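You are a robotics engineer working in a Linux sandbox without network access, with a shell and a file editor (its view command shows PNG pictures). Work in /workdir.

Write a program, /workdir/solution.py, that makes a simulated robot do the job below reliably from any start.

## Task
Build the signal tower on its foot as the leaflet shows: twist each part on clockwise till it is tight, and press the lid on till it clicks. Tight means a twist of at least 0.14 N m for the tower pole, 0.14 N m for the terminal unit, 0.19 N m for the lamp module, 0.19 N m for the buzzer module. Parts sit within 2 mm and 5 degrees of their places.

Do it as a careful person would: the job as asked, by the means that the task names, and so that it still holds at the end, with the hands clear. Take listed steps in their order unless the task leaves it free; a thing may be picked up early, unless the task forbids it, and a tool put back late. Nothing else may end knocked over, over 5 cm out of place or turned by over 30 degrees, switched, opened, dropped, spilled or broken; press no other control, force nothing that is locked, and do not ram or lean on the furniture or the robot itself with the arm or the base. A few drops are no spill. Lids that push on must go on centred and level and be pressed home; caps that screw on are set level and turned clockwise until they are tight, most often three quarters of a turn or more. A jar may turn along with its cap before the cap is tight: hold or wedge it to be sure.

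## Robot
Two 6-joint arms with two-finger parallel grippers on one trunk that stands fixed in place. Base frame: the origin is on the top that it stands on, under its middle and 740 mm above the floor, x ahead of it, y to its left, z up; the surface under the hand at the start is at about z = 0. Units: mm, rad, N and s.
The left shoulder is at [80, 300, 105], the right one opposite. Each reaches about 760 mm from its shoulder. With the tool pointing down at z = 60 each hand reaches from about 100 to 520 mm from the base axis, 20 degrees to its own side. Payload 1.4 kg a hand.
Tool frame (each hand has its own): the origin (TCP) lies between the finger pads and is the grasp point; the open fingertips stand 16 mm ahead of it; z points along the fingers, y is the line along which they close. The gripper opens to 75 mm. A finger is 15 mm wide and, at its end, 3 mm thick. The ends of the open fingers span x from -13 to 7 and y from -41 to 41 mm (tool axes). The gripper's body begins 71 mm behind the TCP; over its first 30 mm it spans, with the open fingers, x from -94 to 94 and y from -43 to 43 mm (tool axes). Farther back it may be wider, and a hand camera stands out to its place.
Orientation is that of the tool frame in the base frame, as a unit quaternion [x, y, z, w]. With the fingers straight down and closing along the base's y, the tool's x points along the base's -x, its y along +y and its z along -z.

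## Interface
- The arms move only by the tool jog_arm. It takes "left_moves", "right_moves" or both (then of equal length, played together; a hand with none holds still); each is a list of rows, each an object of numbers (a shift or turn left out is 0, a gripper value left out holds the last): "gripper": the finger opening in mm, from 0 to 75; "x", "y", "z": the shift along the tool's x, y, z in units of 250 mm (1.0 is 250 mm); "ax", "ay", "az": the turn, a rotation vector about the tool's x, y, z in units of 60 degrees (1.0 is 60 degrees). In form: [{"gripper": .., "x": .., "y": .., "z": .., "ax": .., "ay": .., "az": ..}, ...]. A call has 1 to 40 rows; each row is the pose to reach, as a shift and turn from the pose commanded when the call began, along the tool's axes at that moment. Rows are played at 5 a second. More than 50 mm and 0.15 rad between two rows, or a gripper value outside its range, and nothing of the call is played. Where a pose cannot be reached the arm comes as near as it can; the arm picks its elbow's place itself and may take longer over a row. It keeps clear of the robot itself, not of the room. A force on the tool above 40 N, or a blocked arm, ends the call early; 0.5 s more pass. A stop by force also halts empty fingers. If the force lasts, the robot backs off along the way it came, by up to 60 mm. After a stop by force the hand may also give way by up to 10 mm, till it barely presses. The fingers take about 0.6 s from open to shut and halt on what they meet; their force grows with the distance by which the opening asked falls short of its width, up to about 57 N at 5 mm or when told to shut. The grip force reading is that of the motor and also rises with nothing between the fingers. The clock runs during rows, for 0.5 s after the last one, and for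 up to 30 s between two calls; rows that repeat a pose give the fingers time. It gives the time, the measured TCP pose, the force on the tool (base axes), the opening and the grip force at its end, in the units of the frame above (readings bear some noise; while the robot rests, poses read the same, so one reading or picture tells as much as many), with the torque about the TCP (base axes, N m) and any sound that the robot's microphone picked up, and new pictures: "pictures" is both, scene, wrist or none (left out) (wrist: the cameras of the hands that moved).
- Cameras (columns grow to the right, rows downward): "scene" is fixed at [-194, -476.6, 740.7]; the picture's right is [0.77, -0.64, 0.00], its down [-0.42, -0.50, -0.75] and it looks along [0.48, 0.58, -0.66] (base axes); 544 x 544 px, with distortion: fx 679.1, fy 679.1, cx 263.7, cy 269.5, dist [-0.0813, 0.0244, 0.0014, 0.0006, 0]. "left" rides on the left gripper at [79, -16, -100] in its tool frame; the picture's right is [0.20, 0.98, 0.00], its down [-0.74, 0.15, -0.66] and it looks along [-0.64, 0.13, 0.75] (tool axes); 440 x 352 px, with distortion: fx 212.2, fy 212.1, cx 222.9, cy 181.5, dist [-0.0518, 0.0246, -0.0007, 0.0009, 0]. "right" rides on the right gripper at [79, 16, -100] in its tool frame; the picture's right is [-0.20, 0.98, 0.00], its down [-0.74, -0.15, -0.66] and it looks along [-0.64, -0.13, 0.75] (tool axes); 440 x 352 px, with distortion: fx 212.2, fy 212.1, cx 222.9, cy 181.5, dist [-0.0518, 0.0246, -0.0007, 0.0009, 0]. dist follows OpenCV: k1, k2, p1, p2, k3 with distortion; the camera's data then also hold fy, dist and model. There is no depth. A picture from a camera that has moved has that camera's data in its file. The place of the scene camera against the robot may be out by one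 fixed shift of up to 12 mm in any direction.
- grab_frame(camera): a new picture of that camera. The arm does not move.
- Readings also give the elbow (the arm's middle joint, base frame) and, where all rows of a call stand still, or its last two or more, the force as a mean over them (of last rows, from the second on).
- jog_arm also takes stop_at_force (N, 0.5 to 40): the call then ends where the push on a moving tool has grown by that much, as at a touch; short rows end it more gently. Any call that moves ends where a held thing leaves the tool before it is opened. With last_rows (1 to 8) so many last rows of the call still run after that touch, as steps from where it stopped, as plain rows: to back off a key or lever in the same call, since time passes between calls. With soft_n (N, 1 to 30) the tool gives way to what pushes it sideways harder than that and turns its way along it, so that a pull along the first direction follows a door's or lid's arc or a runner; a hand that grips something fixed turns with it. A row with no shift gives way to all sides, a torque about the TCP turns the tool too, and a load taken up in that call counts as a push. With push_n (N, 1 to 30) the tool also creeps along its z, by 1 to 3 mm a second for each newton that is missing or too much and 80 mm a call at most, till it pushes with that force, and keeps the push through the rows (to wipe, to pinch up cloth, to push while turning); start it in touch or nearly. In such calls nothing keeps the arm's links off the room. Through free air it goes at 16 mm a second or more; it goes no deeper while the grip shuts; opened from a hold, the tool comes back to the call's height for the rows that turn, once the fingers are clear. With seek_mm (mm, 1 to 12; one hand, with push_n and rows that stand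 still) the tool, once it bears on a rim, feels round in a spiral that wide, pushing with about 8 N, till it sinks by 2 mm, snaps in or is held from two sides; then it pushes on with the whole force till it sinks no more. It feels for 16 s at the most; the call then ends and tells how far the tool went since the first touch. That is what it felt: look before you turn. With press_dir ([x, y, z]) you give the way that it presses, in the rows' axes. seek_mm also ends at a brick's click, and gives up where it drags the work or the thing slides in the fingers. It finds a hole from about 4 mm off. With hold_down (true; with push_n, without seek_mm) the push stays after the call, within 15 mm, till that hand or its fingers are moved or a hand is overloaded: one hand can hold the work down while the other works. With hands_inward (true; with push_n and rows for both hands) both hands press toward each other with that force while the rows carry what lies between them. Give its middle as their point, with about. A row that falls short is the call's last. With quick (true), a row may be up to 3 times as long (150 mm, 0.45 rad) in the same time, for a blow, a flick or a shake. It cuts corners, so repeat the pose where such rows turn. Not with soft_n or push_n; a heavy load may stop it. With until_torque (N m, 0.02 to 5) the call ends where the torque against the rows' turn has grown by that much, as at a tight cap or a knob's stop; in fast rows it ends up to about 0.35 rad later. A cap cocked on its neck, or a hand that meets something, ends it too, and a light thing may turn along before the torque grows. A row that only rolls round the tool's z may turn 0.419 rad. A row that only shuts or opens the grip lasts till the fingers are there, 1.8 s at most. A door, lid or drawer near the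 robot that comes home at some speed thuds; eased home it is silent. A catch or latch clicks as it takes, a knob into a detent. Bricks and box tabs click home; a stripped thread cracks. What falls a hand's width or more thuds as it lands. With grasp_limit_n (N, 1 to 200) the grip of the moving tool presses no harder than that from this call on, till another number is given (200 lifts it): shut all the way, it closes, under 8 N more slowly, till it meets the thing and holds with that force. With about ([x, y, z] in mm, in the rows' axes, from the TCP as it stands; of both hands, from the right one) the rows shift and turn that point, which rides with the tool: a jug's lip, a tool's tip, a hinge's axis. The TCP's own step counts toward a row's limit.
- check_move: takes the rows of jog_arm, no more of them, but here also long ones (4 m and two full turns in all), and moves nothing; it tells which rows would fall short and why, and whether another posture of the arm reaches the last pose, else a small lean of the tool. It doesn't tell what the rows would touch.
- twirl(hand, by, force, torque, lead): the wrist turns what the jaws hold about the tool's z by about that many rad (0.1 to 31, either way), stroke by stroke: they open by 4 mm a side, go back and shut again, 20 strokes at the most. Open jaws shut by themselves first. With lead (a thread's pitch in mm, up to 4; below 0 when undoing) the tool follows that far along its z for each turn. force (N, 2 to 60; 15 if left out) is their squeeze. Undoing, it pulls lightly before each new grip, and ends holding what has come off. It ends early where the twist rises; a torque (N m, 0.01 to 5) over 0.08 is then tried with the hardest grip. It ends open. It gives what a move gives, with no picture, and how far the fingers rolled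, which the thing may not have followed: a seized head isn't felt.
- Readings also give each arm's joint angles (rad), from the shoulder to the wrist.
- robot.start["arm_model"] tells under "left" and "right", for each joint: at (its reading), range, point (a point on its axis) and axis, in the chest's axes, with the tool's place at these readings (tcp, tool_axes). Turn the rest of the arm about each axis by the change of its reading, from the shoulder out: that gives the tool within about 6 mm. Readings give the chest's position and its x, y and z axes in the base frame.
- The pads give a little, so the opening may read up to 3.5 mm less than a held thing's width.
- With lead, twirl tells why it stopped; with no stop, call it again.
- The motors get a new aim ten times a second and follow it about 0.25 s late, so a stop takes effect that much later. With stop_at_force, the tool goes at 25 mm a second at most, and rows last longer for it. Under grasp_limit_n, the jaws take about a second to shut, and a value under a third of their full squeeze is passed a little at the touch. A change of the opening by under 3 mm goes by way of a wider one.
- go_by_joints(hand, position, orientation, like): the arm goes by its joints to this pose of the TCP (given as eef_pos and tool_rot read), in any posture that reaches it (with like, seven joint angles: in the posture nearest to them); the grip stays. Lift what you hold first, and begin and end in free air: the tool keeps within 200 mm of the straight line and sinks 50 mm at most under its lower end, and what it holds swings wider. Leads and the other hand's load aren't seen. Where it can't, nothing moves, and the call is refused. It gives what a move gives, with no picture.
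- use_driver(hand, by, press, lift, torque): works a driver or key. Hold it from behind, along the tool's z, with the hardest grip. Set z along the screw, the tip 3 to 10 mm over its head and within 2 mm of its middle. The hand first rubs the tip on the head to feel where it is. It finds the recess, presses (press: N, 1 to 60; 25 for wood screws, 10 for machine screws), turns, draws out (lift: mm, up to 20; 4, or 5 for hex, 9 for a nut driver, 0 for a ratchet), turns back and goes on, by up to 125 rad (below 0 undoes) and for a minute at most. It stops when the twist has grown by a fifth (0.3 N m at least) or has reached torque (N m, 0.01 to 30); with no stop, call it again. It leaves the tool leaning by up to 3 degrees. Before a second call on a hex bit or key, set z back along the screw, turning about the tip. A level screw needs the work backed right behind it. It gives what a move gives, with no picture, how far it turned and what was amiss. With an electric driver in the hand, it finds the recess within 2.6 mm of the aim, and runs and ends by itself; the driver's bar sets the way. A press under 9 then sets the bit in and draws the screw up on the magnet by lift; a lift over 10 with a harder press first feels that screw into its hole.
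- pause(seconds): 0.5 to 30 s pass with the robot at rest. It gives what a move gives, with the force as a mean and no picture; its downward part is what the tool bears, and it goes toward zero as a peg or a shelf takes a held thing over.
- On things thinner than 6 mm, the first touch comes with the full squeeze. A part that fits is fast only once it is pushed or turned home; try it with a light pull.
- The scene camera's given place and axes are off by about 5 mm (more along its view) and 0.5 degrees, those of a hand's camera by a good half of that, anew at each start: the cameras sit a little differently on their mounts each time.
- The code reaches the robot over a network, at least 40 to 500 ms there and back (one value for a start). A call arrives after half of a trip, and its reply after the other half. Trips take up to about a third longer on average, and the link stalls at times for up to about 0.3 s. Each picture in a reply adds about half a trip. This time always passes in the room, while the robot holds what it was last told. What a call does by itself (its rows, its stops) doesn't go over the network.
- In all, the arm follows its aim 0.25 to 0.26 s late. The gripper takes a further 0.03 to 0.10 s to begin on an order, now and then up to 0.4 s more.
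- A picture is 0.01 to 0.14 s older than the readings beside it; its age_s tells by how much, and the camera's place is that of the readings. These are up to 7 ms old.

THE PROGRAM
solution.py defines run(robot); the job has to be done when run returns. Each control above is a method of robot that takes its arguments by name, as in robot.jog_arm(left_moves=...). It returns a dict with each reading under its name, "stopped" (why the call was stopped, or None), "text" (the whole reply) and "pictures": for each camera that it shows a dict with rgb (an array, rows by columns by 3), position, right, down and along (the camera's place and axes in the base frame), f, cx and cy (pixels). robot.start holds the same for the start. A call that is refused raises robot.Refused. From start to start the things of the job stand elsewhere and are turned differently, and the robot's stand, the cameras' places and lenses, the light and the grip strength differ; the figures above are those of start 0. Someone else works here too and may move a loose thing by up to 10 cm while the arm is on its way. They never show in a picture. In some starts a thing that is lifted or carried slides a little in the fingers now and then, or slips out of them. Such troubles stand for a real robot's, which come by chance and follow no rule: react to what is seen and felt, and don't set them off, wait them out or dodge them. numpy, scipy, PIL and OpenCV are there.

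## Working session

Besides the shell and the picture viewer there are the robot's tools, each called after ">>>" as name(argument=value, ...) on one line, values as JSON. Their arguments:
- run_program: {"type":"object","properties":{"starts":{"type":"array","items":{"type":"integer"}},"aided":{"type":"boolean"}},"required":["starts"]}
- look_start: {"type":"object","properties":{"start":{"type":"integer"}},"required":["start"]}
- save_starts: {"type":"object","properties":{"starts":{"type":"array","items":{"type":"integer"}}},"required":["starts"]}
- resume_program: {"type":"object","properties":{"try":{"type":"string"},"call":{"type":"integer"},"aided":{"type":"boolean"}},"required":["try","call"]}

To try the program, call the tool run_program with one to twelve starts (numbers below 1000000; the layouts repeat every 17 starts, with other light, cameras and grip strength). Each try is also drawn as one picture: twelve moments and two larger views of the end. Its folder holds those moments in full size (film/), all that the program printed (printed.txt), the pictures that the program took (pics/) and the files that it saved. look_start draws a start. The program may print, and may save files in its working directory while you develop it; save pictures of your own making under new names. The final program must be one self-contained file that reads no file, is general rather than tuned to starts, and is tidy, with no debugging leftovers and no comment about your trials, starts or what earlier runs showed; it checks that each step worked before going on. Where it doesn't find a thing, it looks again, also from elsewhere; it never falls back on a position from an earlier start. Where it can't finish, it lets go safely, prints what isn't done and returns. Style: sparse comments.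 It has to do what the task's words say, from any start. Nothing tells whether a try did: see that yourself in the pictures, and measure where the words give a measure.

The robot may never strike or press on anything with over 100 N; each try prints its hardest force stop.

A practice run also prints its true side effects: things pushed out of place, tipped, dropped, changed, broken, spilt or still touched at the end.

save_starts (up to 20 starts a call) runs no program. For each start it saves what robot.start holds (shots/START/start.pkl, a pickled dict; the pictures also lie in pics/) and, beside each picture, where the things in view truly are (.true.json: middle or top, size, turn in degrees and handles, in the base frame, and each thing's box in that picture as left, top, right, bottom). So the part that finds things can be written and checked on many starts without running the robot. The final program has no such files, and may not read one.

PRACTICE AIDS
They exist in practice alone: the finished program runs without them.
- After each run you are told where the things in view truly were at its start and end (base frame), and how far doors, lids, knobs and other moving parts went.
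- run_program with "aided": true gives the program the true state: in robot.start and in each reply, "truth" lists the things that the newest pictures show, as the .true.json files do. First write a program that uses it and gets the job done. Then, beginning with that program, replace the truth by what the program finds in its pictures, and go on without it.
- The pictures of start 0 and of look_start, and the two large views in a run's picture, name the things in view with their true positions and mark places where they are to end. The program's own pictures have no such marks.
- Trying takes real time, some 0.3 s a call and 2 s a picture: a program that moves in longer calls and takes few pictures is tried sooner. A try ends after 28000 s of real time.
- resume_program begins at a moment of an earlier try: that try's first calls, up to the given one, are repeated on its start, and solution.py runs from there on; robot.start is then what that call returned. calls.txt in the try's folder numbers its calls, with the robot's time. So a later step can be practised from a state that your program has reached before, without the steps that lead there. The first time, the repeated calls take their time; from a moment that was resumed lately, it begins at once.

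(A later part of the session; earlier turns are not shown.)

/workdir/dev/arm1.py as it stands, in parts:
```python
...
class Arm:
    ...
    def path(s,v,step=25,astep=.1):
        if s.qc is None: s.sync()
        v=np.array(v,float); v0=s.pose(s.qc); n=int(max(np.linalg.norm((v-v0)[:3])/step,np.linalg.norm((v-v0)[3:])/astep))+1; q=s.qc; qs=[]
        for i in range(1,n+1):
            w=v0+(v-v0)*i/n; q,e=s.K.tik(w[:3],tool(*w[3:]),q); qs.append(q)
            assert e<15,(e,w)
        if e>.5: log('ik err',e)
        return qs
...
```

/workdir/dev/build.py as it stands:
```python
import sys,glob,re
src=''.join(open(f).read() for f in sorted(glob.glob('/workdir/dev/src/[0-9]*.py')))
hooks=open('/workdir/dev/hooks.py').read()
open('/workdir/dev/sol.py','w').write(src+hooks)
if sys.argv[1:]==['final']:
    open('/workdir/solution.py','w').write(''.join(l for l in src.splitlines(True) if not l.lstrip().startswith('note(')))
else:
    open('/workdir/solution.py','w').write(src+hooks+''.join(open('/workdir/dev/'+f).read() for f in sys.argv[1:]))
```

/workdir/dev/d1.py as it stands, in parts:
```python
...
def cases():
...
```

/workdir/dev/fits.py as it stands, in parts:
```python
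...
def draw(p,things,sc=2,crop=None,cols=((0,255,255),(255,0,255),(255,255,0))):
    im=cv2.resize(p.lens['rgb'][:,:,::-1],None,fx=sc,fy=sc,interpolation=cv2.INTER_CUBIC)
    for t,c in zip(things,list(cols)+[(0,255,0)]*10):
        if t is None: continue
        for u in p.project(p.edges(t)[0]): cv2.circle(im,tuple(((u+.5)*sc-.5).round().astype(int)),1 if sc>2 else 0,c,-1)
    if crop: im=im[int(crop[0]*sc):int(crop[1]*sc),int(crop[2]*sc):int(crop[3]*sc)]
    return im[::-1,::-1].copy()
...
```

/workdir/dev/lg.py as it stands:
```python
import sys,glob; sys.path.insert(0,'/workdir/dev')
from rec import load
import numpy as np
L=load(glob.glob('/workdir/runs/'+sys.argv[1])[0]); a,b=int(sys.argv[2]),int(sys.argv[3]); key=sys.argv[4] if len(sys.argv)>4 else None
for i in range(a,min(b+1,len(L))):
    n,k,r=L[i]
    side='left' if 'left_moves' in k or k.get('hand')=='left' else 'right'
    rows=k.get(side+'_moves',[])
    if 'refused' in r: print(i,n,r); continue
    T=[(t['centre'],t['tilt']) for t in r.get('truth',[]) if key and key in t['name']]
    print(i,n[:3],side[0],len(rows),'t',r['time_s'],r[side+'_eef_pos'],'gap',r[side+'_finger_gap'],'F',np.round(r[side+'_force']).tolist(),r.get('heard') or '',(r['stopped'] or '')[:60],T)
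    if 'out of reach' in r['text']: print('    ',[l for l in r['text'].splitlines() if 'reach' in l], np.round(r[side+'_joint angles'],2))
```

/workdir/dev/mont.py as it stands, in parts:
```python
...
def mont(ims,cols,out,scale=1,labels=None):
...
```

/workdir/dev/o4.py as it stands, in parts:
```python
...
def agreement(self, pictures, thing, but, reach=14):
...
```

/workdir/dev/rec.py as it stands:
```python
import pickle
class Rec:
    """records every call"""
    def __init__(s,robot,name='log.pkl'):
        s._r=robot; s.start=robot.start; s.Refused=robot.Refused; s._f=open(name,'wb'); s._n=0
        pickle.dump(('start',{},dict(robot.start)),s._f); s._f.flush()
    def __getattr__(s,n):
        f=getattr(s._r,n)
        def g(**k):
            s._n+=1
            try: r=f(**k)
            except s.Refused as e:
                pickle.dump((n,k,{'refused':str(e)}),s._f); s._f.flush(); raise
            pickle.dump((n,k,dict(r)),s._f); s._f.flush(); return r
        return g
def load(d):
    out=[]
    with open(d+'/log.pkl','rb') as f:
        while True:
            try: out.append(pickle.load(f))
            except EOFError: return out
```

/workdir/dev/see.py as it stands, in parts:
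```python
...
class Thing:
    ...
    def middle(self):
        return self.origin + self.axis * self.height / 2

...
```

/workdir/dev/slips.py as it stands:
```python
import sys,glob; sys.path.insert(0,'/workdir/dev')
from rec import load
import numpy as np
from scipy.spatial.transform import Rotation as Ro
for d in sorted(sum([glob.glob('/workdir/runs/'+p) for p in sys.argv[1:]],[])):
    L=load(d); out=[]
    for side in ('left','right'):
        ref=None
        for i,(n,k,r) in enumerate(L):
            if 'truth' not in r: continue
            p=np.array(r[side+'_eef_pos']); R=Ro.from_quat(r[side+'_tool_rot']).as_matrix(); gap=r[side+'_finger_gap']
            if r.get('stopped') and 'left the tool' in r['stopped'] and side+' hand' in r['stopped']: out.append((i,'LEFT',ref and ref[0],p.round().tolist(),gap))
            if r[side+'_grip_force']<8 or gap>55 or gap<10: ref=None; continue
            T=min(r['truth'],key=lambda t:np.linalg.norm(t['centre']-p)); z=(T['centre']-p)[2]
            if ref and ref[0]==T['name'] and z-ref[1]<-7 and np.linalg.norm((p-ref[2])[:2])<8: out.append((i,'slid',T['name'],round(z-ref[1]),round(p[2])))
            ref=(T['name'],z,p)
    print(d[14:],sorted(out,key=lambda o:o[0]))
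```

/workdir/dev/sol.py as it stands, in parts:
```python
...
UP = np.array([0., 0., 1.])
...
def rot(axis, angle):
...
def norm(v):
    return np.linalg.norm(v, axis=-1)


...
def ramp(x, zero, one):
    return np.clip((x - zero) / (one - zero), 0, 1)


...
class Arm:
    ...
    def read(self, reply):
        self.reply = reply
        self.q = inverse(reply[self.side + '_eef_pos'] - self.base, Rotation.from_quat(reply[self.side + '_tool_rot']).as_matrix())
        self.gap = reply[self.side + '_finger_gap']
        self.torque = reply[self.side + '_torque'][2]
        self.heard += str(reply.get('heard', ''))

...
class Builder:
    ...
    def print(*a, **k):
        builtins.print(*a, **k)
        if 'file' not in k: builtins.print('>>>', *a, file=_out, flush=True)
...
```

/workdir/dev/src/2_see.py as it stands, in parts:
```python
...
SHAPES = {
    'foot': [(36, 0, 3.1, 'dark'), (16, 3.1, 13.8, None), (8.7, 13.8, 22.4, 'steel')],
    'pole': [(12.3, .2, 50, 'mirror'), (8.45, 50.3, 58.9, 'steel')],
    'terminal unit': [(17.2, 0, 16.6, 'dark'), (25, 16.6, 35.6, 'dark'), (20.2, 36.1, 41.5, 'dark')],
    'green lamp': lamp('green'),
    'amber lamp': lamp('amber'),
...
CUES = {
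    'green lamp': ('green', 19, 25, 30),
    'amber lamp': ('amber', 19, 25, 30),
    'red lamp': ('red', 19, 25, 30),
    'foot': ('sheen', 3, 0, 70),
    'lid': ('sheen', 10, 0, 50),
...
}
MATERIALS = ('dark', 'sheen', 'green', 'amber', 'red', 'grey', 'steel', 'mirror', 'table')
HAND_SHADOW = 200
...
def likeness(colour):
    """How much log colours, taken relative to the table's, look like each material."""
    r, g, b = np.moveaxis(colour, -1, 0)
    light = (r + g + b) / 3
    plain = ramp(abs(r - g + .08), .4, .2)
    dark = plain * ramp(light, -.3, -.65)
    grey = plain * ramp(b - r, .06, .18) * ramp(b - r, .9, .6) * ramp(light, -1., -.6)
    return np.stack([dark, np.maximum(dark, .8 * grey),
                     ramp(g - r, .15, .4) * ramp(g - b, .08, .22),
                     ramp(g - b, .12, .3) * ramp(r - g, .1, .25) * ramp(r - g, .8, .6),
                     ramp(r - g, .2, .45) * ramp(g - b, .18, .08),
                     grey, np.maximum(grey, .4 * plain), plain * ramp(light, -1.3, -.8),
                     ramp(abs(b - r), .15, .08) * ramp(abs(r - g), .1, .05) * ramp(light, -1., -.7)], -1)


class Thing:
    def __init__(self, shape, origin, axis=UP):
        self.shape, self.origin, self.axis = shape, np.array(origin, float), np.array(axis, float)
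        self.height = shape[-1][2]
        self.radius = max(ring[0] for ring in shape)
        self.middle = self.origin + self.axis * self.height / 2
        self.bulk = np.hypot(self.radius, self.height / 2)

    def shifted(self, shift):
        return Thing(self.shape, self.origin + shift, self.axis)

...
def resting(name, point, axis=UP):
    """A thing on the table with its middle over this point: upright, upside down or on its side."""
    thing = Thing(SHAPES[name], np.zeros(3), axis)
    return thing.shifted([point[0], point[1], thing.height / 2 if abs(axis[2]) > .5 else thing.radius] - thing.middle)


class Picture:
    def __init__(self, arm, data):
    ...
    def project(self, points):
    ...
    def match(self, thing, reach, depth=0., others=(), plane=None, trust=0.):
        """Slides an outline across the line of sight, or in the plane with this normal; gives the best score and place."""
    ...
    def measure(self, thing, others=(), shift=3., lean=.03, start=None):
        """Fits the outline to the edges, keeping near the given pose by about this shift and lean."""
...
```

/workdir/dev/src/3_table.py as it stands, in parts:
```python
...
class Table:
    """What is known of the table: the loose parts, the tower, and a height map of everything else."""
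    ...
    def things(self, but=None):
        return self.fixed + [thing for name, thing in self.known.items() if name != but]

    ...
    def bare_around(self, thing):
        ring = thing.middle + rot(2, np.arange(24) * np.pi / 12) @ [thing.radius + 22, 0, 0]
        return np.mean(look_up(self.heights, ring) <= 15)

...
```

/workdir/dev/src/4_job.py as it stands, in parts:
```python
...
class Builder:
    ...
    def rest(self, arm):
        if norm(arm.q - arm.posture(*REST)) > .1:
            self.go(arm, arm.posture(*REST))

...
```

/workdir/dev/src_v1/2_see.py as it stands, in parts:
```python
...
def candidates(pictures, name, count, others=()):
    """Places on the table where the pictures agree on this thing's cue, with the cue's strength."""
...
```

```bash
cd /workdir && python3 dev/slips.py '036_*' '03[0-4]_*' 2>&1 | cut -c1-220 | tail -60; grep -aE "follow|>>>" runs/036_start2/notes.txt | head -12 | cut -c1-200
```

```text
030_start1 [(220, 'LEFT', 'terminal unit', [331.0, -75.0, 104.0], 0.0)]
030_start10 []
030_start11 []
030_start12 []
030_start13 [(352, 'slid', 'lamp module', -7, 137), (433, 'slid', 'lamp module', -8, 213)]
030_start14 []
030_start15 []
030_start16 []
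030_start6 []
030_start7 []
030_start8 []
030_start9 []
Traceback (most recent call last):
  File "/workdir/dev/slips.py", line 6, in <module>
    L=load(d); out=[]
  File "/workdir/dev/rec.py", line 18, in load
    with open(d+'/log.pkl','rb') as f:
         ~~~~^^^^^^^^^^^^^^^^^^^
FileNotFoundError: [Errno 2] No such file or directory: '/workdir/runs/031_start0/log.pkl'
[49] follow pole [0.56 0.49] [-0.1  0.   0.6] [ 0.3 -0.1  0.2] [ 0.  -0.5 -0. ] 23.5
[52] follow pole [0.59 0.53] [-0.   0.  -0.3] [ 0.1  0.1 -0.1] [ 0.3  0.1 -0. ] 23.5
[52] follow pole [0.59 0.51] [-0.7 -1.7  0.7] [-0.3 -0.3 -0.2] [ 0.1  0.  -0. ] 23.5
[54] follow pole [0.61 0.54] [-0.4 -0.9  0.7] [-0. -0.  0.] [-0.1  0.  -0. ] 23.5
[54] follow pole [0.61 0.54] [-0.4 -0.9  0.6] [ 0.2 -0.  -0. ] [ 0. -0.  0.] 23.5
[62] follow pole [0.57 0.51] [-0.4 -0.8  0.6] [-0.   0.1  0. ] [-0.  -0.1 -0. ] 23.5
[66] follow pole [0.6  0.53] [-0.4 -0.8  0.7] [-0.  -0.1  0.1] [-0.1 -0.1 -0. ] 23.5
[68] follow pole [0.61 0.54] [-0.4 -0.9  0.6] [-0.1 -0.1 -0. ] [-0.   0.5 -0. ] 23.5
[130] follow terminal unit [0.7  0.62] [-0.   0.9  1. ] [0.1 0.6 0.2] [ 0.  -0.4 -0. ] 48.7
>>> terminal unit: stopped in row 2 (left hand): the held thing left the tool; the commanded pose is now the measured one
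>>> terminal unit: no hand can take it to the tower
>>> terminal unit: it is not where it was
```

```bash
cd /workdir && python3 dev/slips.py '036_*' 2>&1 | cut -c1-220; python3 dev/lg.py 036_start2 124 137 terminal | cut -c1-230; python3 dev/lg.py 030_start1 214 222 terminal | cut -c1-230;  python3 dev/lg.py 028_start4 139 147 terminal | cut -c1-230
```

```text
036_start10 []
036_start16 []
036_start2 [(132, 'LEFT', None, [381.0, 69.0, 79.0], 0.0)]
036_start6 [(177, 'slid', 'lamp module', -10, 136), (275, 'slid', 'lamp module', -10, 209)]
036_start8 [(290, 'slid', 'lamp module', -8, 158), (318, 'slid', 'lamp module', -8, 195)]
036_start9 [(79, 'slid', 'tower pole', -8, 54), (91, 'slid', 'tower pole', -8, 53), (109, 'slid', 'tower pole', -8, 52), (207, 'LEFT', None, [296.0, 104.0, 91.0], 0.0)]
124 jog l 1 t 288.4 [386.7, 71.5, 38.5] gap 72.2 F [1.0, 0.0, 2.0]   [([386.0, 69.0, 21.0], 0)]
125 jog l 2 t 289.6 [386.3, 69.7, 31.5] gap 72.2 F [0.0, 0.0, 2.0]   [([386.0, 69.0, 21.0], 0)]
126 jog l 2 t 290.7 [385.4, 69.6, 27.3] gap 72.2 F [1.0, -0.0, 2.0]   [([386.0, 69.0, 21.0], 0)]
127 jog l 2 t 291.8 [383.6, 70.2, 25.6] gap 72.2 F [-5.0, 5.0, -1.0]   [([386.0, 69.0, 21.0], 0)]
128 jog l 3 t 294.9 [383.8, 69.5, 25.9] gap 49.3 F [-3.0, 3.0, -1.0]   [([385.0, 69.0, 21.0], 0)]
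129 jog l 3 t 296.2 [383.9, 69.4, 25.9] gap 48.7 F [-3.0, 2.0, -0.0]   [([385.0, 69.0, 21.0], 0)]
130 jog l 1 t 297.1 [383.9, 69.4, 25.9] gap 48.7 F [-3.0, 2.0, -0.0]   [([385.0, 69.0, 21.0], 0)]
131 jog l 4 t 298.8 [384.5, 70.5, 75.2] gap 50.4 F [-1.0, 0.0, -2.0]   [([386.0, 68.0, 44.0], 3)]
132 jog l 34 t 299.9 [381.0, 68.8, 79.1] gap 0.0 F [-3.0, 1.0, -1.0]  stopped in row 2 (left hand): the held thing left the tool;  [([459.0, 100.0, 28.0], 145)]
133 go_ l 0 t 300.9 [381.5, 68.3, 79.0] gap 0.0 F [-1.0, 0.0, -0.0]   [([459.0, 100.0, 28.0], 145)]
134 jog l 3 t 302.2 [381.3, 68.3, 79.1] gap 0.0 F [-0.0, 1.0, -0.0]   [([459.0, 100.0, 28.0], 145)]
135 jog l 1 t 303.1 [381.5, 68.0, 79.1] gap 0.0 F [-0.0, -1.0, -0.0]   [([459.0, 100.0, 28.0], 145)]
136 jog l 3 t 304.8 [381.4, 67.8, 79.1] gap 72.5 F [-0.0, -1.0, 1.0]   [([459.0, 100.0, 28.0], 145)]
137 jog l 5 t 306.7 [391.7, 59.8, 121.8] gap 72.5 F [-6.0, 4.0, -4.0]   [([459.0, 100.0, 28.0], 145)]
214 jog r 2 t 468.1 [298.2, -82.2, 94.0] gap 71.8 F [-4.0, -4.0, -1.0]   [([300.0, -80.0, 86.0], 0)]
215 jog r 2 t 469.1 [300.5, -82.8, 92.6] gap 71.8 F [-4.0, -1.0, -2.0]   [([300.0, -80.0, 86.0], 0)]
216 jog r 3 t 471.3 [300.7, -82.7, 92.5] gap 48.9 F [-4.0, -2.0, 0.0]   [([300.0, -80.0, 86.0], 0)]
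217 jog r 3 t 472.6 [299.1, -81.7, 92.8] gap 48.9 F [4.0, 0.0, 6.0]   [([300.0, -80.0, 86.0], 0)]
218 jog r 40 t 481.3 [298.3, -75.8, 92.9] gap 48.9 F [5.0, 1.0, 4.0]   [([300.0, -80.0, 85.0], 0)]
219 jog r 40 t 490.1 [323.3, -71.0, 96.4] gap 35.6 F [4.0, -3.0, -2.0]   [([300.0, -80.0, 85.0], 0)]
220 jog r 38 t 491.9 [331.0, -75.1, 103.6] gap 0.0 F [1.0, 0.0, 0.0]  stopped in row 6 (right hand): the held thing left the tool; [([300.0, -80.0, 85.0], 0)]
221 go_ r 0 t 492.7 [331.4, -75.5, 103.7] gap 0.0 F [-0.0, -1.0, -1.0]   [([300.0, -80.0, 85.0], 0)]
222 jog r 1 t 493.6 [331.4, -75.5, 103.7] gap 0.0 F [0.0, -2.0, 1.0]   [([300.0, -80.0, 85.0], 0)]
139 jog l 2 t 326.3 [186.4, 204.2, 28.7] gap 71.5 F [-1.0, -1.0, 2.0]   [([191.0, 201.0, 21.0], 0)]
140 jog l 2 t 327.6 [187.4, 204.1, 26.2] gap 71.5 F [0.0, 0.0, 3.0]   [([191.0, 201.0, 21.0], 0)]
141 jog l 2 t 328.8 [185.9, 204.3, 26.2] gap 71.5 F [2.0, -1.0, 1.0]   [([191.0, 201.0, 21.0], 0)]
142 jog l 3 t 331.8 [185.6, 204.2, 26.7] gap 49.4 F [3.0, -1.0, 2.0]   [([191.0, 201.0, 21.0], 0)]
143 jog l 3 t 333.2 [185.6, 204.2, 26.7] gap 48.8 F [2.0, -0.0, 4.0]   [([191.0, 201.0, 21.0], 0)]
144 jog l 1 t 334.2 [185.6, 204.2, 26.7] gap 48.8 F [2.0, 0.0, 3.0]   [([191.0, 201.0, 21.0], 0)]
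145 jog l 4 t 336.9 [187.0, 204.9, 82.7] gap 0.0 F [-1.0, -1.0, 0.0]  stopped in row 4 (left hand): the held thing left the tool;  [([177.0, 280.0, 21.0], 180)]
146 go_ l 0 t 337.9 [187.0, 204.9, 82.7] gap 0.0 F [-1.0, 0.0, 0.0]   [([177.0, 280.0, 21.0], 180)]
147 jog l 1 t 338.9 [187.0, 204.9, 82.7] gap 0.0 F [-0.0, -1.0, 1.0]   [([177.0, 280.0, 21.0], 180)]
```

```bash
cd /workdir && python3 dev/lg.py 036_start9 200 212 "" | cut -c1-200; grep -aE "^\[(19[0-9]|2[0-2][0-9])\]|>>>" runs/036_start9/notes.txt | cut -c1-220; python3 - <<'E'
import sys; sys.path.insert(0,'/workdir/dev')
from rec import load
for d,a,b in (('036_start2',129,133),('036_start9',204,208)):
    L=load('/workdir/runs/'+d)
    for i in range(a,b):
        r=L[i][2]; print(i,r['left_grip_force'],r['right_grip_force'],r['left_finger_gap'],r['right_finger_gap'],r.get('heard'))
E
```

```text
200 jog l 3 t 418.3 [302.9, 137.3, 83.2] gap 71.8 F [1.0, 0.0, 0.0]   []
201 jog l 24 t 423.7 [308.5, 135.4, 89.3] gap 71.8 F [-2.0, 5.0, -3.0]   []
202 jog l 2 t 424.7 [307.9, 137.3, 89.2] gap 71.8 F [0.0, -0.0, 1.0]   []
203 jog l 3 t 426.8 [308.4, 137.2, 89.1] gap 48.8 F [0.0, -1.0, 3.0]   []
204 jog l 6 t 429.0 [307.2, 137.1, 85.6] gap 48.8 F [1.0, -4.0, 4.0]   []
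205 jog l 40 t 437.6 [308.1, 133.7, 81.0] gap 49.0 F [-2.0, -1.0, -1.0]   []
206 jog l 40 t 447.1 [299.9, 106.3, 87.8] gap 20.2 F [-5.0, -5.0, -0.0]   []
207 jog l 8 t 448.8 [295.7, 104.0, 90.6] gap 0.0 F [2.0, -1.0, 1.0]  stopped in row 6 (left hand): the held thing left the tool;  []
208 go_ l 0 t 449.5 [295.3, 103.5, 90.8] gap 0.0 F [-0.0, 0.0, 1.0]   []
209 jog l 1 t 450.3 [295.3, 103.5, 90.8] gap 0.0 F [-1.0, -1.0, 0.0]   []
210 jog l 3 t 451.9 [295.4, 103.5, 90.8] gap 71.8 F [-0.0, -0.0, 0.0]   []
211 jog l 5 t 453.4 [295.1, 103.8, 129.2] gap 71.8 F [0.0, 1.0, -2.0]   []
212 jog l 31 t 460.3 [303.0, 136.3, 129.3] gap 71.8 F [-3.0, 4.0, -3.0]   []
[191]   step T 0.1 F [-1.1, -0.2, 3.6] 15.54 48.8 | true [300.0, 120.0, 86.0] yaw -100.0 tilt 0
[192]   step T 0.11 F [2.1, -3.8, 3.2] 15.57 48.8 | true [300.0, 120.0, 86.0] yaw -102.0 tilt 0
[193]   step T 0.07 F [2.3, -2.4, 3.1] 15.6 48.8 | true [300.0, 120.0, 86.0] yaw -104.0 tilt 0
[194]   step T 0.09 F [2.1, -3.2, 3.4] 15.63 48.8 | true [300.0, 120.0, 86.0] yaw -106.0 tilt 0
[195]   step T 0.08 F [0.9, -2.9, 2.8] 15.66 48.8 | true [300.0, 120.0, 86.0] yaw -107.0 tilt 0
[196]   step T 0.06 F [2.0, -3.4, 2.5] 15.69 48.8 | true [300.0, 120.0, 86.0] yaw -109.0 tilt 0
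[197]   step T 0.09 F [3.3, -2.5, 2.2] 15.72 48.8 | true [300.0, 120.0, 86.0] yaw -111.0 tilt 0
[198] stroke False T 0.08 F [-2.6, 0.0, 0.9] 17.97 48.8 | true [300.0, 120.0, 86.0] yaw 121.0 tilt 0
[204] stroke False T 0.09 F [1.0, -4.3, 4.5] 18.42 48.8 | true [300.0, 120.0, 86.0] yaw 95.0 tilt 0
>>> terminal unit: stopped in row 6 (left hand): the held thing left the tool; the commanded pose is now the measured one
[211] route 0 36.7 0.0 [66.2 51. ] 2.8 2.8
[213] tower 0.82 [-0.1  0.  -0.1] [-0.1  0. ] [314.6 116.5   0. ]
[220] stroke True T -0.2 F [-0.3, 1.8, -1.4] 0.05 49.0 | true [300.0, 120.0, 85.0] yaw 58.0 tilt 0
[222]   step T 0.59 F [-1.0, 0.4, 6.5] 0.09 49.0 | true [300.0, 120.0, 85.0] yaw 57.0 tilt 0
[225] tower 0.86 [ 0.1 -0.  -0.2] [-0.  -0.1] [314.6 116.5   0. ]
[225] on tower terminal unit 0.73 [-0.4 -0.5  0.2] | true [300.0, 120.0, 85.0] yaw 57.0 tilt 0
[226] plan green lamp 10.5 left [0.14 6.25 0.79] [ 4.23 -0.08 -1.16] None
[226] route 0.15 6.0 0.0 [14.1  6. ] 1.1 0.4
[228] locate green lamp 0.64 [-0.3  0.4  0.7] False | true [361.0, 134.0, 21.0] yaw 136.0 tilt 0
>>> The tower is built.
129 58.7 0.1 48.7 75.0 None
130 58.1 0.0 48.7 75.0 None
131 0.2 0.1 50.4 75.0 None
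132 29.5 0.2 0.0 75.0 None
204 28.2 0.0 48.8 75.0 None
205 29.7 0.0 49.0 75.0 None
206 4.9 0.2 20.2 75.0 None
207 45.5 0.1 0.0 75.0 None
```

```bash
cd /workdir && python3 - <<'E'
import re
p='dev/src/2_see.py'; s=open(p).read()
s=s.replace('''    """A thing on the table with its middle over this point: upright, upside down or on its side."""
    thing = Thing(SHAPES[name], np.zeros(3), axis)
    return thing.shifted([point[0], point[1], thing.height / 2 if abs(axis[2]) > .5 else thing.radius] - thing.middle)
''','''    """A thing on the table with its middle over this point."""
    thing = Thing(SHAPES[name], np.zeros(3), axis)
    depth = max(r * norm(axis[:2]) - z * axis[2] for r, *ends, _ in thing.shape for z in ends)
    return thing.shifted([*(point[:2] - thing.middle[:2]), depth])


def stances(name):
    """The axes with which a fallen thing can come to rest."""
    tilts = {'lid': (), 'terminal unit': (1.19, np.pi / 2)}.get(name, (np.pi / 2,))
    return [UP, -UP] + [rot(2, i * np.pi / 8) @ rot(1, tilt) @ UP for tilt in tilts for i in range(16)]
''')
s=s.replace("'mirror', 'table')","'mirror', 'any', 'table')")
s=s.replace('''    return np.stack([dark, np.maximum''','''    table = ramp(abs(b - r), .15, .08) * ramp(abs(r - g), .1, .05) * ramp(light, -1., -.7)
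    return np.stack([dark, np.maximum''')
s=s.replace('''plain * ramp(light, -1.3, -.8),
                     ramp(abs(b - r), .15, .08) * ramp(abs(r - g), .1, .05) * ramp(light, -1., -.7)], -1)''','''plain * ramp(light, -1.3, -.8), 1 - table, table], -1)''')
open(p,'w').write(s)
E
python3 dev/build.py && cat > dev/d2.py <<'E'
from d1 import *
import time
def setup(c):
    pics=[f['p'] for f in c['F']]; arms={p.arm.side:p.arm for p in pics}
    T=Table.__new__(Table); A=[]
    for s in (1,-1):
        a=Arm.__new__(Arm); a.base=np.array([80,300*s,0.]); A.append(a)
    T.__init__(A); T.known={n:t for n,t in c['F'][0]['known'].items() if n!=c['name']}; T.heights=c['H'].copy()
    heights=T.heights
    return T,pics
def truth_in(c,pics):
    f=c['F'][0]; TT=f['TT']; foot=[t for t in sum([g['TT'] for g in c['F']],[]) if 'foot' in t['name']]
    d=f['known']['foot'].origin-foot[0]['centre'] if foot else np.zeros(3)
    return c['c']+d*[1,1,0]
if __name__=='__main__':
  for i,c in enumerate(cases()):
    T,pics=setup(c); name=c['name']; tc=truth_in(c,pics); row=[]
    for cue in (CUES[name],('any',12,0,40),(CUES[name][0],20,0,40)):
      for P in (pics[:2],pics):
        C=[(p,s) for p,s in T.candidates(P,cue,40,name) if T.bare_around(resting(name,p))>.4]
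        d=[norm((p-tc)[:2]) for p,s in C]; k=int(np.argmin(d)) if d else 0
        row.append(f"{k:2d}/{len(C):2d} d{d[k]:3.0f} s{C[k][1]:.2f}" if d else '   none       ')
    print(i,name[:6],c['tilt'],tc[:2].round(),'%.1f'%T.bare_around(resting(name,tc)),' | '.join(row))
E
cd dev && python3 d2.py
```

```text
0 pole 90.0 [402. -23.] 1.0  6/25 d 25 s0.21 | 14/29 d 36 s0.17 |  0/19 d 10 s0.34 |  1/21 d  9 s0.36 |  0/15 d 14 s0.29 |  0/21 d 15 s0.31
1 termin 180.0 [298.   7.] 1.0  0/30 d  3 s0.38 |  0/34 d  4 s0.44 |  0/23 d  3 s0.35 |  0/31 d  7 s0.39 |  0/31 d  7 s0.31 |  0/32 d  7 s0.33
2 green  90.0 [ 523. -387.] 1.0  1/ 2 d 70 s0.23 |  0/ 3 d 45 s0.33 |  5/20 d 11 s0.27 |  1/23 d  9 s0.32 |  0/ 3 d 53 s0.30 |  0/ 3 d 31 s0.32
3 amber  90.0 [ 133. -263.] 0.8  0/ 4 d303 s0.38 |  5/ 6 d 39 s0.12 | 24/25 d116 s0.03 | 21/29 d155 s0.09 |  0/ 4 d279 s0.36 |  0/ 4 d279 s0.36
4 red la 90.0 [ 148. -200.] 1.0  1/ 2 d 31 s0.18 |  1/ 2 d 43 s0.18 |  0/17 d  7 s0.37 |  0/29 d  9 s0.40 |  0/ 1 d  9 s0.33 |  0/ 1 d 11 s0.36
5 buzzer 0.0 [ 204. -267.] 1.0  0/27 d 13 s0.38 |  0/30 d  9 s0.41 |  1/19 d 11 s0.34 |  0/33 d  2 s0.37 |  0/24 d  1 s0.36 |  0/25 d  3 s0.37
6 lid 0.0 [ 237. -132.] 1.0  0/20 d  4 s0.49 |  0/29 d  4 s0.51 |  0/24 d  4 s0.47 |  0/33 d  2 s0.49 |  0/26 d  4 s0.44 |  0/33 d  2 s0.45
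7 pole 90.0 [ 17. 204.] 0.8 24/34 d 19 s0.13 | 30/34 d 28 s0.13 |  0/30 d 15 s0.30 |  0/29 d 14 s0.29 |  0/27 d  7 s0.31 |  0/25 d  4 s0.29
8 termin 180.0 [424.  80.] 1.0  0/26 d  7 s0.34 |  0/31 d  6 s0.35 |  0/29 d 10 s0.37 |  0/30 d  9 s0.38 |  0/28 d 21 s0.34 |  0/27 d 18 s0.33
9 green  180.0 [162.  12.] 1.0  0/ 3 d  1 s0.36 |  0/ 3 d  1 s0.37 |  0/17 d 11 s0.36 |  0/26 d 11 s0.38 |  1/ 2 d 13 s0.27 |  0/ 2 d 16 s0.31
10 amber  90.0 [ -86. -155.] 0.8    none        |  0/ 2 d595 s0.19 |  0/16 d  7 s0.46 |  0/26 d  7 s0.49 |  0/ 1 d 22 s0.05 |  1/ 2 d565 s0.13
11 red la 90.0 [ 220. -142.] 1.0  2/ 4 d 38 s0.20 |  0/ 4 d 39 s0.23 |  0/22 d 10 s0.36 |  0/29 d  5 s0.36 |  0/ 1 d 19 s0.37 |  0/ 2 d 13 s0.30
12 buzzer 90.0 [ 200. -194.] 1.0  0/22 d 13 s0.41 |  0/32 d  9 s0.45 | 14/25 d 23 s0.13 |  3/30 d 13 s0.30 |  0/21 d 41 s0.36 |  0/28 d 12 s0.35
13 lid 180.0 [343.  18.] 1.0  0/19 d  6 s0.48 |  0/22 d  4 s0.51 |  0/23 d  6 s0.45 |  0/28 d  6 s0.48 |  0/27 d  6 s0.42 |  0/30 d  2 s0.46
14 pole 90.0 [185.   3.] 1.0  1/31 d 21 s0.26 | 29/33 d 36 s0.14 |  0/25 d 14 s0.37 |  0/31 d 11 s0.39 |  0/23 d  9 s0.34 |  0/29 d 17 s0.36
15 termin 68.0 [ 109. -188.] 0.9  0/21 d  3 s0.41 |  0/29 d  3 s0.40 |  0/17 d  3 s0.39 |  0/24 d  3 s0.40 | 23/28 d 82 s0.05 |  0/34 d  7 s0.37
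16 green  180.0 [242. -48.] 1.0  1/ 4 d  5 s0.25 |  0/ 5 d  5 s0.26 |  0/18 d 13 s0.38 |  0/30 d 13 s0.38 |  0/ 1 d  9 s0.35 |  0/ 1 d  3 s0.34
17 red la 0.0 [112. 132.] 1.0  0/ 3 d145 s0.23 |  0/ 4 d141 s0.28 |  1/23 d  6 s0.35 |  0/34 d  9 s0.38 |  0/ 1 d145 s0.39 |  0/ 2 d150 s0.39
18 lid 0.0 [ 440. -212.] 1.0  0/22 d  7 s0.45 |  0/34 d 10 s0.50 |  0/26 d 12 s0.44 |  0/33 d 11 s0.49 |  0/29 d 12 s0.43 |  0/36 d  9 s0.46
19 pole 90.0 [ 102. -215.] 0.6  3/27 d198 s0.24 | 28/31 d156 s0.16 |  6/18 d286 s0.24 | 29/33 d105 s0.08 |  3/16 d272 s0.21 | 23/27 d 97 s0.08
20 termin 180.0 [170.  72.] 1.0  0/25 d  2 s0.43 |  0/32 d  2 s0.46 |  0/23 d  9 s0.43 |  0/25 d  6 s0.46 |  0/29 d  9 s0.39 |  0/28 d  6 s0.41
21 green  90.0 [ 229. -418.] 1.0  0/ 3 d 16 s0.33 |  1/ 4 d 14 s0.17 |  0/18 d 18 s0.30 |  1/23 d  8 s0.36 |  0/ 2 d 10 s0.33 |  0/ 2 d  9 s0.33
22 amber  90.0 [ 394. -235.] 0.9  0/ 2 d 46 s0.24 |  0/10 d 21 s0.36 |  0/24 d  9 s0.37 |  0/32 d  9 s0.37 |  0/ 2 d 15 s0.26 |  1/ 5 d 14 s0.35
23 red la 0.0 [ 177. -121.] 1.0  0/ 2 d  2 s0.36 |  0/ 3 d  2 s0.38 |  0/23 d 10 s0.36 |  0/30 d 14 s0.38 |  1/ 3 d 23 s0.13 |  0/ 4 d 23 s0.18
24 buzzer 90.0 [366.  11.] 1.0  0/17 d 11 s0.35 |  0/33 d  5 s0.42 |  8/16 d 27 s0.16 |  1/26 d  7 s0.32 |  9/21 d 21 s0.14 |  1/31 d  9 s0.33
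25 lid 0.0 [246. 228.] 1.0  0/12 d  4 s0.45 |  0/20 d  6 s0.45 |  0/11 d  1 s0.47 |  0/20 d  1 s0.49 |  0/17 d  2 s0.40 |  0/26 d  2 s0.39
```

```bash
cd /workdir/dev && cat > d3.py <<'E'
from d2 import *
ims=[];lab=[]
for i,c in enumerate(cases()):
    if i in (3,10,17,19): continue
    T,pics=setup(c); name=c['name']; tc=truth_in(c,pics); t0=time.time()
    C=[(p,s) for p,s in T.candidates(pics,('any',15,0,40),3,name) if T.bare_around(resting(name,p))>.4]
    R=[]
    for p,s in C:
        for ax in stances(name):
            sc,t=T.agreement(pics,resting(name,p,ax),name,18); R.append((sc,t))
    R.sort(key=lambda r:-r[0]); b=R[0][1]
    near=[r for r in R if norm((r[1].middle-b.middle)[:2])<25]
    flip=max([r[0] for r in near if r[1].axis@b.axis<-.6],default=0); side=max([r[0] for r in near if abs(r[1].axis@b.axis)<.6],default=0); far=max([r[0] for r in R if r not in near],default=0)
    print(i,name[:6],c['tilt'],'best %.2f flip %.2f side %.2f far %.2f'%(R[0][0],flip,side,far),'tilt',np.degrees(np.arccos(b.axis[2])).round(),'off',(b.middle-tc).round(),'%.1fs'%(time.time()-t0))
    for p in pics[2:]:
        u=np.clip(p.project(b.middle).round().astype(int),50,[390,300])
        ims.append(cv2.resize(draw(p,[b],3,(u[1]-50,u[1]+50,u[0]-50,u[0]+50)),(180,180),interpolation=3)); lab.append(f"{i}")
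mont(ims,8,'/workdir/dev/v.png',1,lab)
E
rm -f v.png; python3 d3.py
```

```text
0 pole 90.0 best 0.44 flip 0.43 side 0.31 far 0.34 tilt 90.0 off [ 6.  8. -1.] 1.1s
1 termin 180.0 best 0.54 flip 0.41 side 0.39 far 0.27 tilt 180.0 off [-2.  5. -0.] 2.6s
2 green  90.0 best 0.61 flip 0.54 side 0.40 far 0.11 tilt 90.0 off [ 1.  3. -0.] 2.4s
4 red la 90.0 best 0.49 flip 0.49 side 0.28 far 0.16 tilt 90.0 off [-1.  3. -0.] 2.1s
5 buzzer 0.0 best 0.52 flip 0.46 side 0.36 far 0.20 tilt 0.0 off [ 0.  1. -0.] 1.3s
6 lid 0.0 best 0.79 flip 0.72 side 0.00 far 0.24 tilt 0.0 off [-2.  3. -1.] 0.3s
7 pole 90.0 best 0.49 flip 0.48 side 0.31 far 0.41 tilt 90.0 off [ 1. -1. -1.] 0.9s
8 termin 180.0 best 0.60 flip 0.49 side 0.50 far 0.26 tilt 180.0 off [ 3. -3. -0.] 2.9s
9 green  180.0 best 0.59 flip 0.51 side 0.40 far 0.28 tilt 180.0 off [ 1. -4. -1.] 1.7s
11 red la 90.0 best 0.52 flip 0.49 side 0.34 far 0.04 tilt 90.0 off [ 1. -5. -0.] 1.7s
12 buzzer 90.0 best 0.50 flip 0.42 side 0.39 far 0.22 tilt 90.0 off [ 1. -5.  0.] 0.9s
13 lid 180.0 best 0.67 flip 0.63 side 0.00 far 0.18 tilt 180.0 off [ 3. -5. -1.] 0.2s
14 pole 90.0 best 0.42 flip 0.40 side 0.30 far 0.40 tilt 90.0 off [ -1. -13.  -1.] 1.0s
15 termin 68.0 best 0.50 flip 0.37 side 0.43 far 0.25 tilt 68.0 off [-4. -5.  1.] 2.3s
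16 green  180.0 best 0.53 flip 0.46 side 0.36 far 0.24 tilt 180.0 off [-3. -7. -1.] 1.6s
18 lid 0.0 best 0.74 flip 0.66 side 0.00 far 0.09 tilt 0.0 off [-5. -9. -1.] 0.2s
20 termin 180.0 best 0.54 flip 0.45 side 0.35 far 0.30 tilt 180.0 off [ 0.  1. -0.] 2.5s
21 green  90.0 best 0.53 flip 0.51 side 0.35 far 0.05 tilt 90.0 off [ 0. -2. -0.] 1.8s
22 amber  90.0 best 0.54 flip 0.52 side 0.32 far 0.22 tilt 90.0 off [ 1. -1. -0.] 1.4s
23 red la 0.0 best 0.52 flip 0.46 side 0.30 far 0.29 tilt 0.0 off [ 1. -1. -1.] 1.6s
24 buzzer 90.0 best 0.43 flip 0.41 side 0.41 far 0.40 tilt 0.0 off [ 4.  1. -4.] 1.1s
25 lid 0.0 best 0.73 flip 0.71 side 0.00 far 0.23 tilt 180.0 off [ 0. -1. -1.] 0.2s
```

View /workdir/dev/v.png

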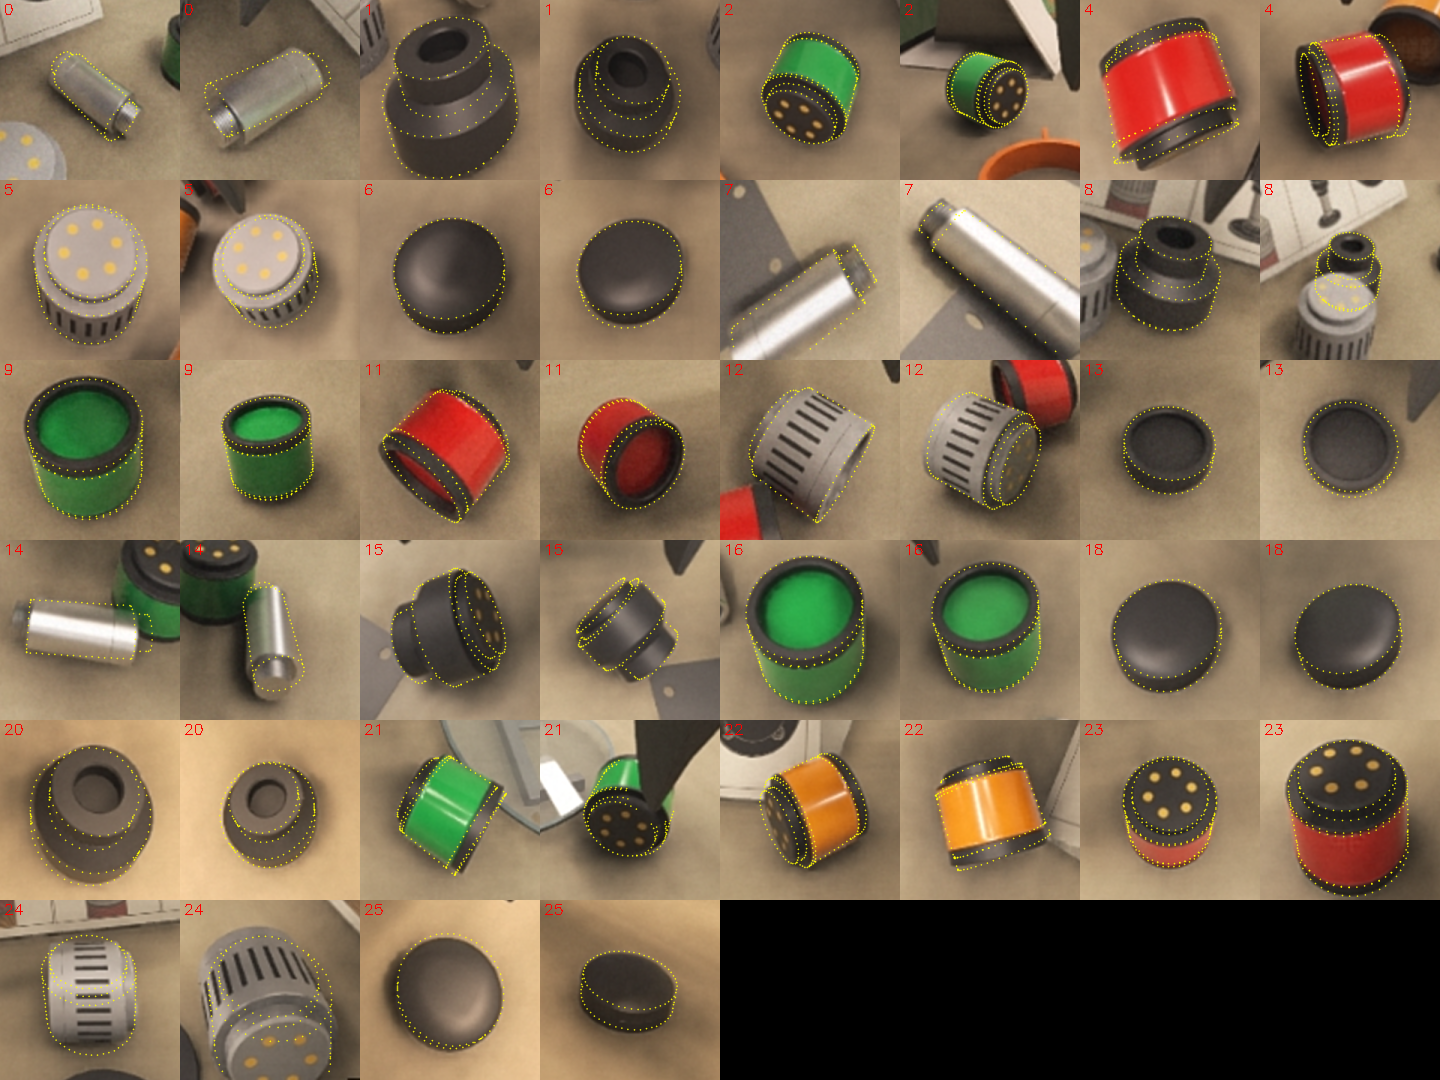

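```bash
cd /workdir/dev && cat > d3.py <<'E'
from d2 import *
import os
def fine(T,pics,thing,name):
    tot,views,axes=0,.15,[]
    for p in pics:
        others=T.things(name); w=min(1,200/norm(p.eye-thing.middle))**3
        score,g=p.match(thing,7,others=others)
        if not score: continue
        lean=.15 if abs(thing.axis[2])<.9 else .01
        s=p.measure(g,others,3,lean); s=s and p.measure(s.fitted,others,2,lean/2)
        if s: tot+=w*p.score(s.fitted,others); views+=w
    return tot/views
def hyps():
    if os.path.exists('/tmp/hyps.pkl'): return pickle.load(open('/tmp/hyps.pkl','rb'))
    H={}
    for i,c in enumerate(cases()):
        if i in (3,10,17,19): continue
        T,pics=setup(c); name=c['name']
        C=[(p,s) for p,s in T.candidates(pics,('any',15,0,40),3,name) if T.bare_around(resting(name,p))>.4]
        R=[T.agreement(pics,resting(name,p,ax),name,18) for p,s in C for ax in stances(name)]
        R.sort(key=lambda r:-r[0]); H[i]=[(s,t.middle,t.axis) for s,t in R[:10]]
    pickle.dump(H,open('/tmp/hyps.pkl','wb')); return H
if __name__=='__main__':
  ims=[];lab=[]; H=hyps()
  for i,c in enumerate(cases()):
    if i not in H: continue
    T,pics=setup(c); name=c['name']; tc=truth_in(c,pics); t0=time.time()
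    R=[(fine(T,pics,resting(name,m,a),name),resting(name,m,a),k) for k,(s,m,a) in enumerate(H[i])]
    R.sort(key=lambda r:-r[0]); b=R[0][1]
    near=[r for r in R if norm((r[1].middle-b.middle)[:2])<25]
    flip=max([r[0] for r in near if r[1].axis@b.axis<-.6],default=0); side=max([r[0] for r in near if abs(r[1].axis@b.axis)<.6],default=0); far=max([r[0] for r in R if r not in near],default=0)
    print(i,name[:6],c['tilt'],'best %.2f flip %.2f side %.2f far %.2f'%(R[0][0],flip,side,far),'rank',R[0][2],'tilt',np.degrees(np.arccos(b.axis[2])).round(),'off',(b.middle-tc).round(),'%.1fs'%(time.time()-t0))
    for p in pics[2:] if b.axis[2]**2<.9 else []:
        u=np.clip(p.project(b.middle).round().astype(int),50,[390,300])
        ims.append(cv2.resize(draw(p,[b],3,(u[1]-50,u[1]+50,u[0]-50,u[0]+50)),(180,180),interpolation=3)); lab.append(f"{i}")
  mont(ims,8,'/workdir/dev/v.png',1,lab)
E
rm -f v.png /tmp/hyps.pkl; python3 d3.py
```

```text
0 pole 90.0 best 0.44 flip 0.42 side 0.31 far 0.15 rank 1 tilt 90.0 off [ 0.  8. -1.] 0.8s
1 termin 180.0 best 0.54 flip 0.44 side 0.43 far 0.00 rank 0 tilt 180.0 off [-2.  5. -0.] 0.9s
2 green  90.0 best 0.58 flip 0.54 side 0.36 far 0.00 rank 0 tilt 90.0 off [ 1.  3. -0.] 1.2s
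4 red la 90.0 best 0.58 flip 0.56 side 0.29 far 0.00 rank 1 tilt 90.0 off [-3.  1. -0.] 1.1s
5 buzzer 0.0 best 0.58 flip 0.57 side 0.41 far 0.00 rank 1 tilt 180.0 off [-2.  3. -0.] 0.7s
6 lid 0.0 best 0.82 flip 0.82 side 0.00 far 0.21 rank 1 tilt 180.0 off [-2.  3. -1.] 0.2s
7 pole 90.0 best 0.48 flip 0.47 side 0.00 far 0.22 rank 0 tilt 90.0 off [ 1. -1. -1.] 0.4s
8 termin 180.0 best 0.56 flip 0.46 side 0.51 far 0.00 rank 0 tilt 180.0 off [ 3. -3. -0.] 1.0s
9 green  180.0 best 0.60 flip 0.51 side 0.40 far 0.00 rank 0 tilt 180.0 off [ 1. -4. -1.] 1.0s
11 red la 90.0 best 0.58 flip 0.54 side 0.35 far 0.00 rank 0 tilt 90.0 off [ 1. -5. -0.] 1.1s
12 buzzer 90.0 best 0.51 flip 0.41 side 0.37 far 0.00 rank 0 tilt 90.0 off [ 1. -5.  0.] 0.7s
13 lid 180.0 best 0.72 flip 0.70 side 0.00 far 0.03 rank 1 tilt 0.0 off [ 7. -5. -1.] 0.3s
14 pole 90.0 best 0.53 flip 0.47 side 0.00 far 0.28 rank 0 tilt 90.0 off [ -1. -13.  -1.] 0.5s
15 termin 68.0 best 0.61 flip 0.00 side 0.44 far 0.00 rank 0 tilt 68.0 off [-4. -5.  1.] 1.0s
16 green  180.0 best 0.56 flip 0.48 side 0.37 far 0.00 rank 0 tilt 180.0 off [-3. -7. -1.] 1.1s
18 lid 0.0 best 0.79 flip 0.79 side 0.00 far 0.10 rank 1 tilt 180.0 off [-7. -7. -1.] 0.3s
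20 termin 180.0 best 0.56 flip 0.49 side 0.42 far 0.00 rank 0 tilt 180.0 off [ 0.  1. -0.] 0.9s
21 green  90.0 best 0.59 flip 0.56 side 0.33 far 0.00 rank 0 tilt 90.0 off [ 0. -2. -0.] 0.9s
22 amber  90.0 best 0.62 flip 0.59 side 0.32 far 0.00 rank 0 tilt 90.0 off [ 1. -1. -0.] 0.8s
23 red la 0.0 best 0.57 flip 0.49 side 0.33 far 0.24 rank 0 tilt 0.0 off [ 1. -1. -1.] 1.0s
24 buzzer 90.0 best 0.50 flip 0.00 side 0.42 far 0.35 rank 2 tilt 90.0 off [4. 1. 0.] 0.6s
25 lid 0.0 best 0.78 flip 0.77 side 0.00 far 0.17 rank 1 tilt 0.0 off [ 0.  1. -1.] 0.4s
```

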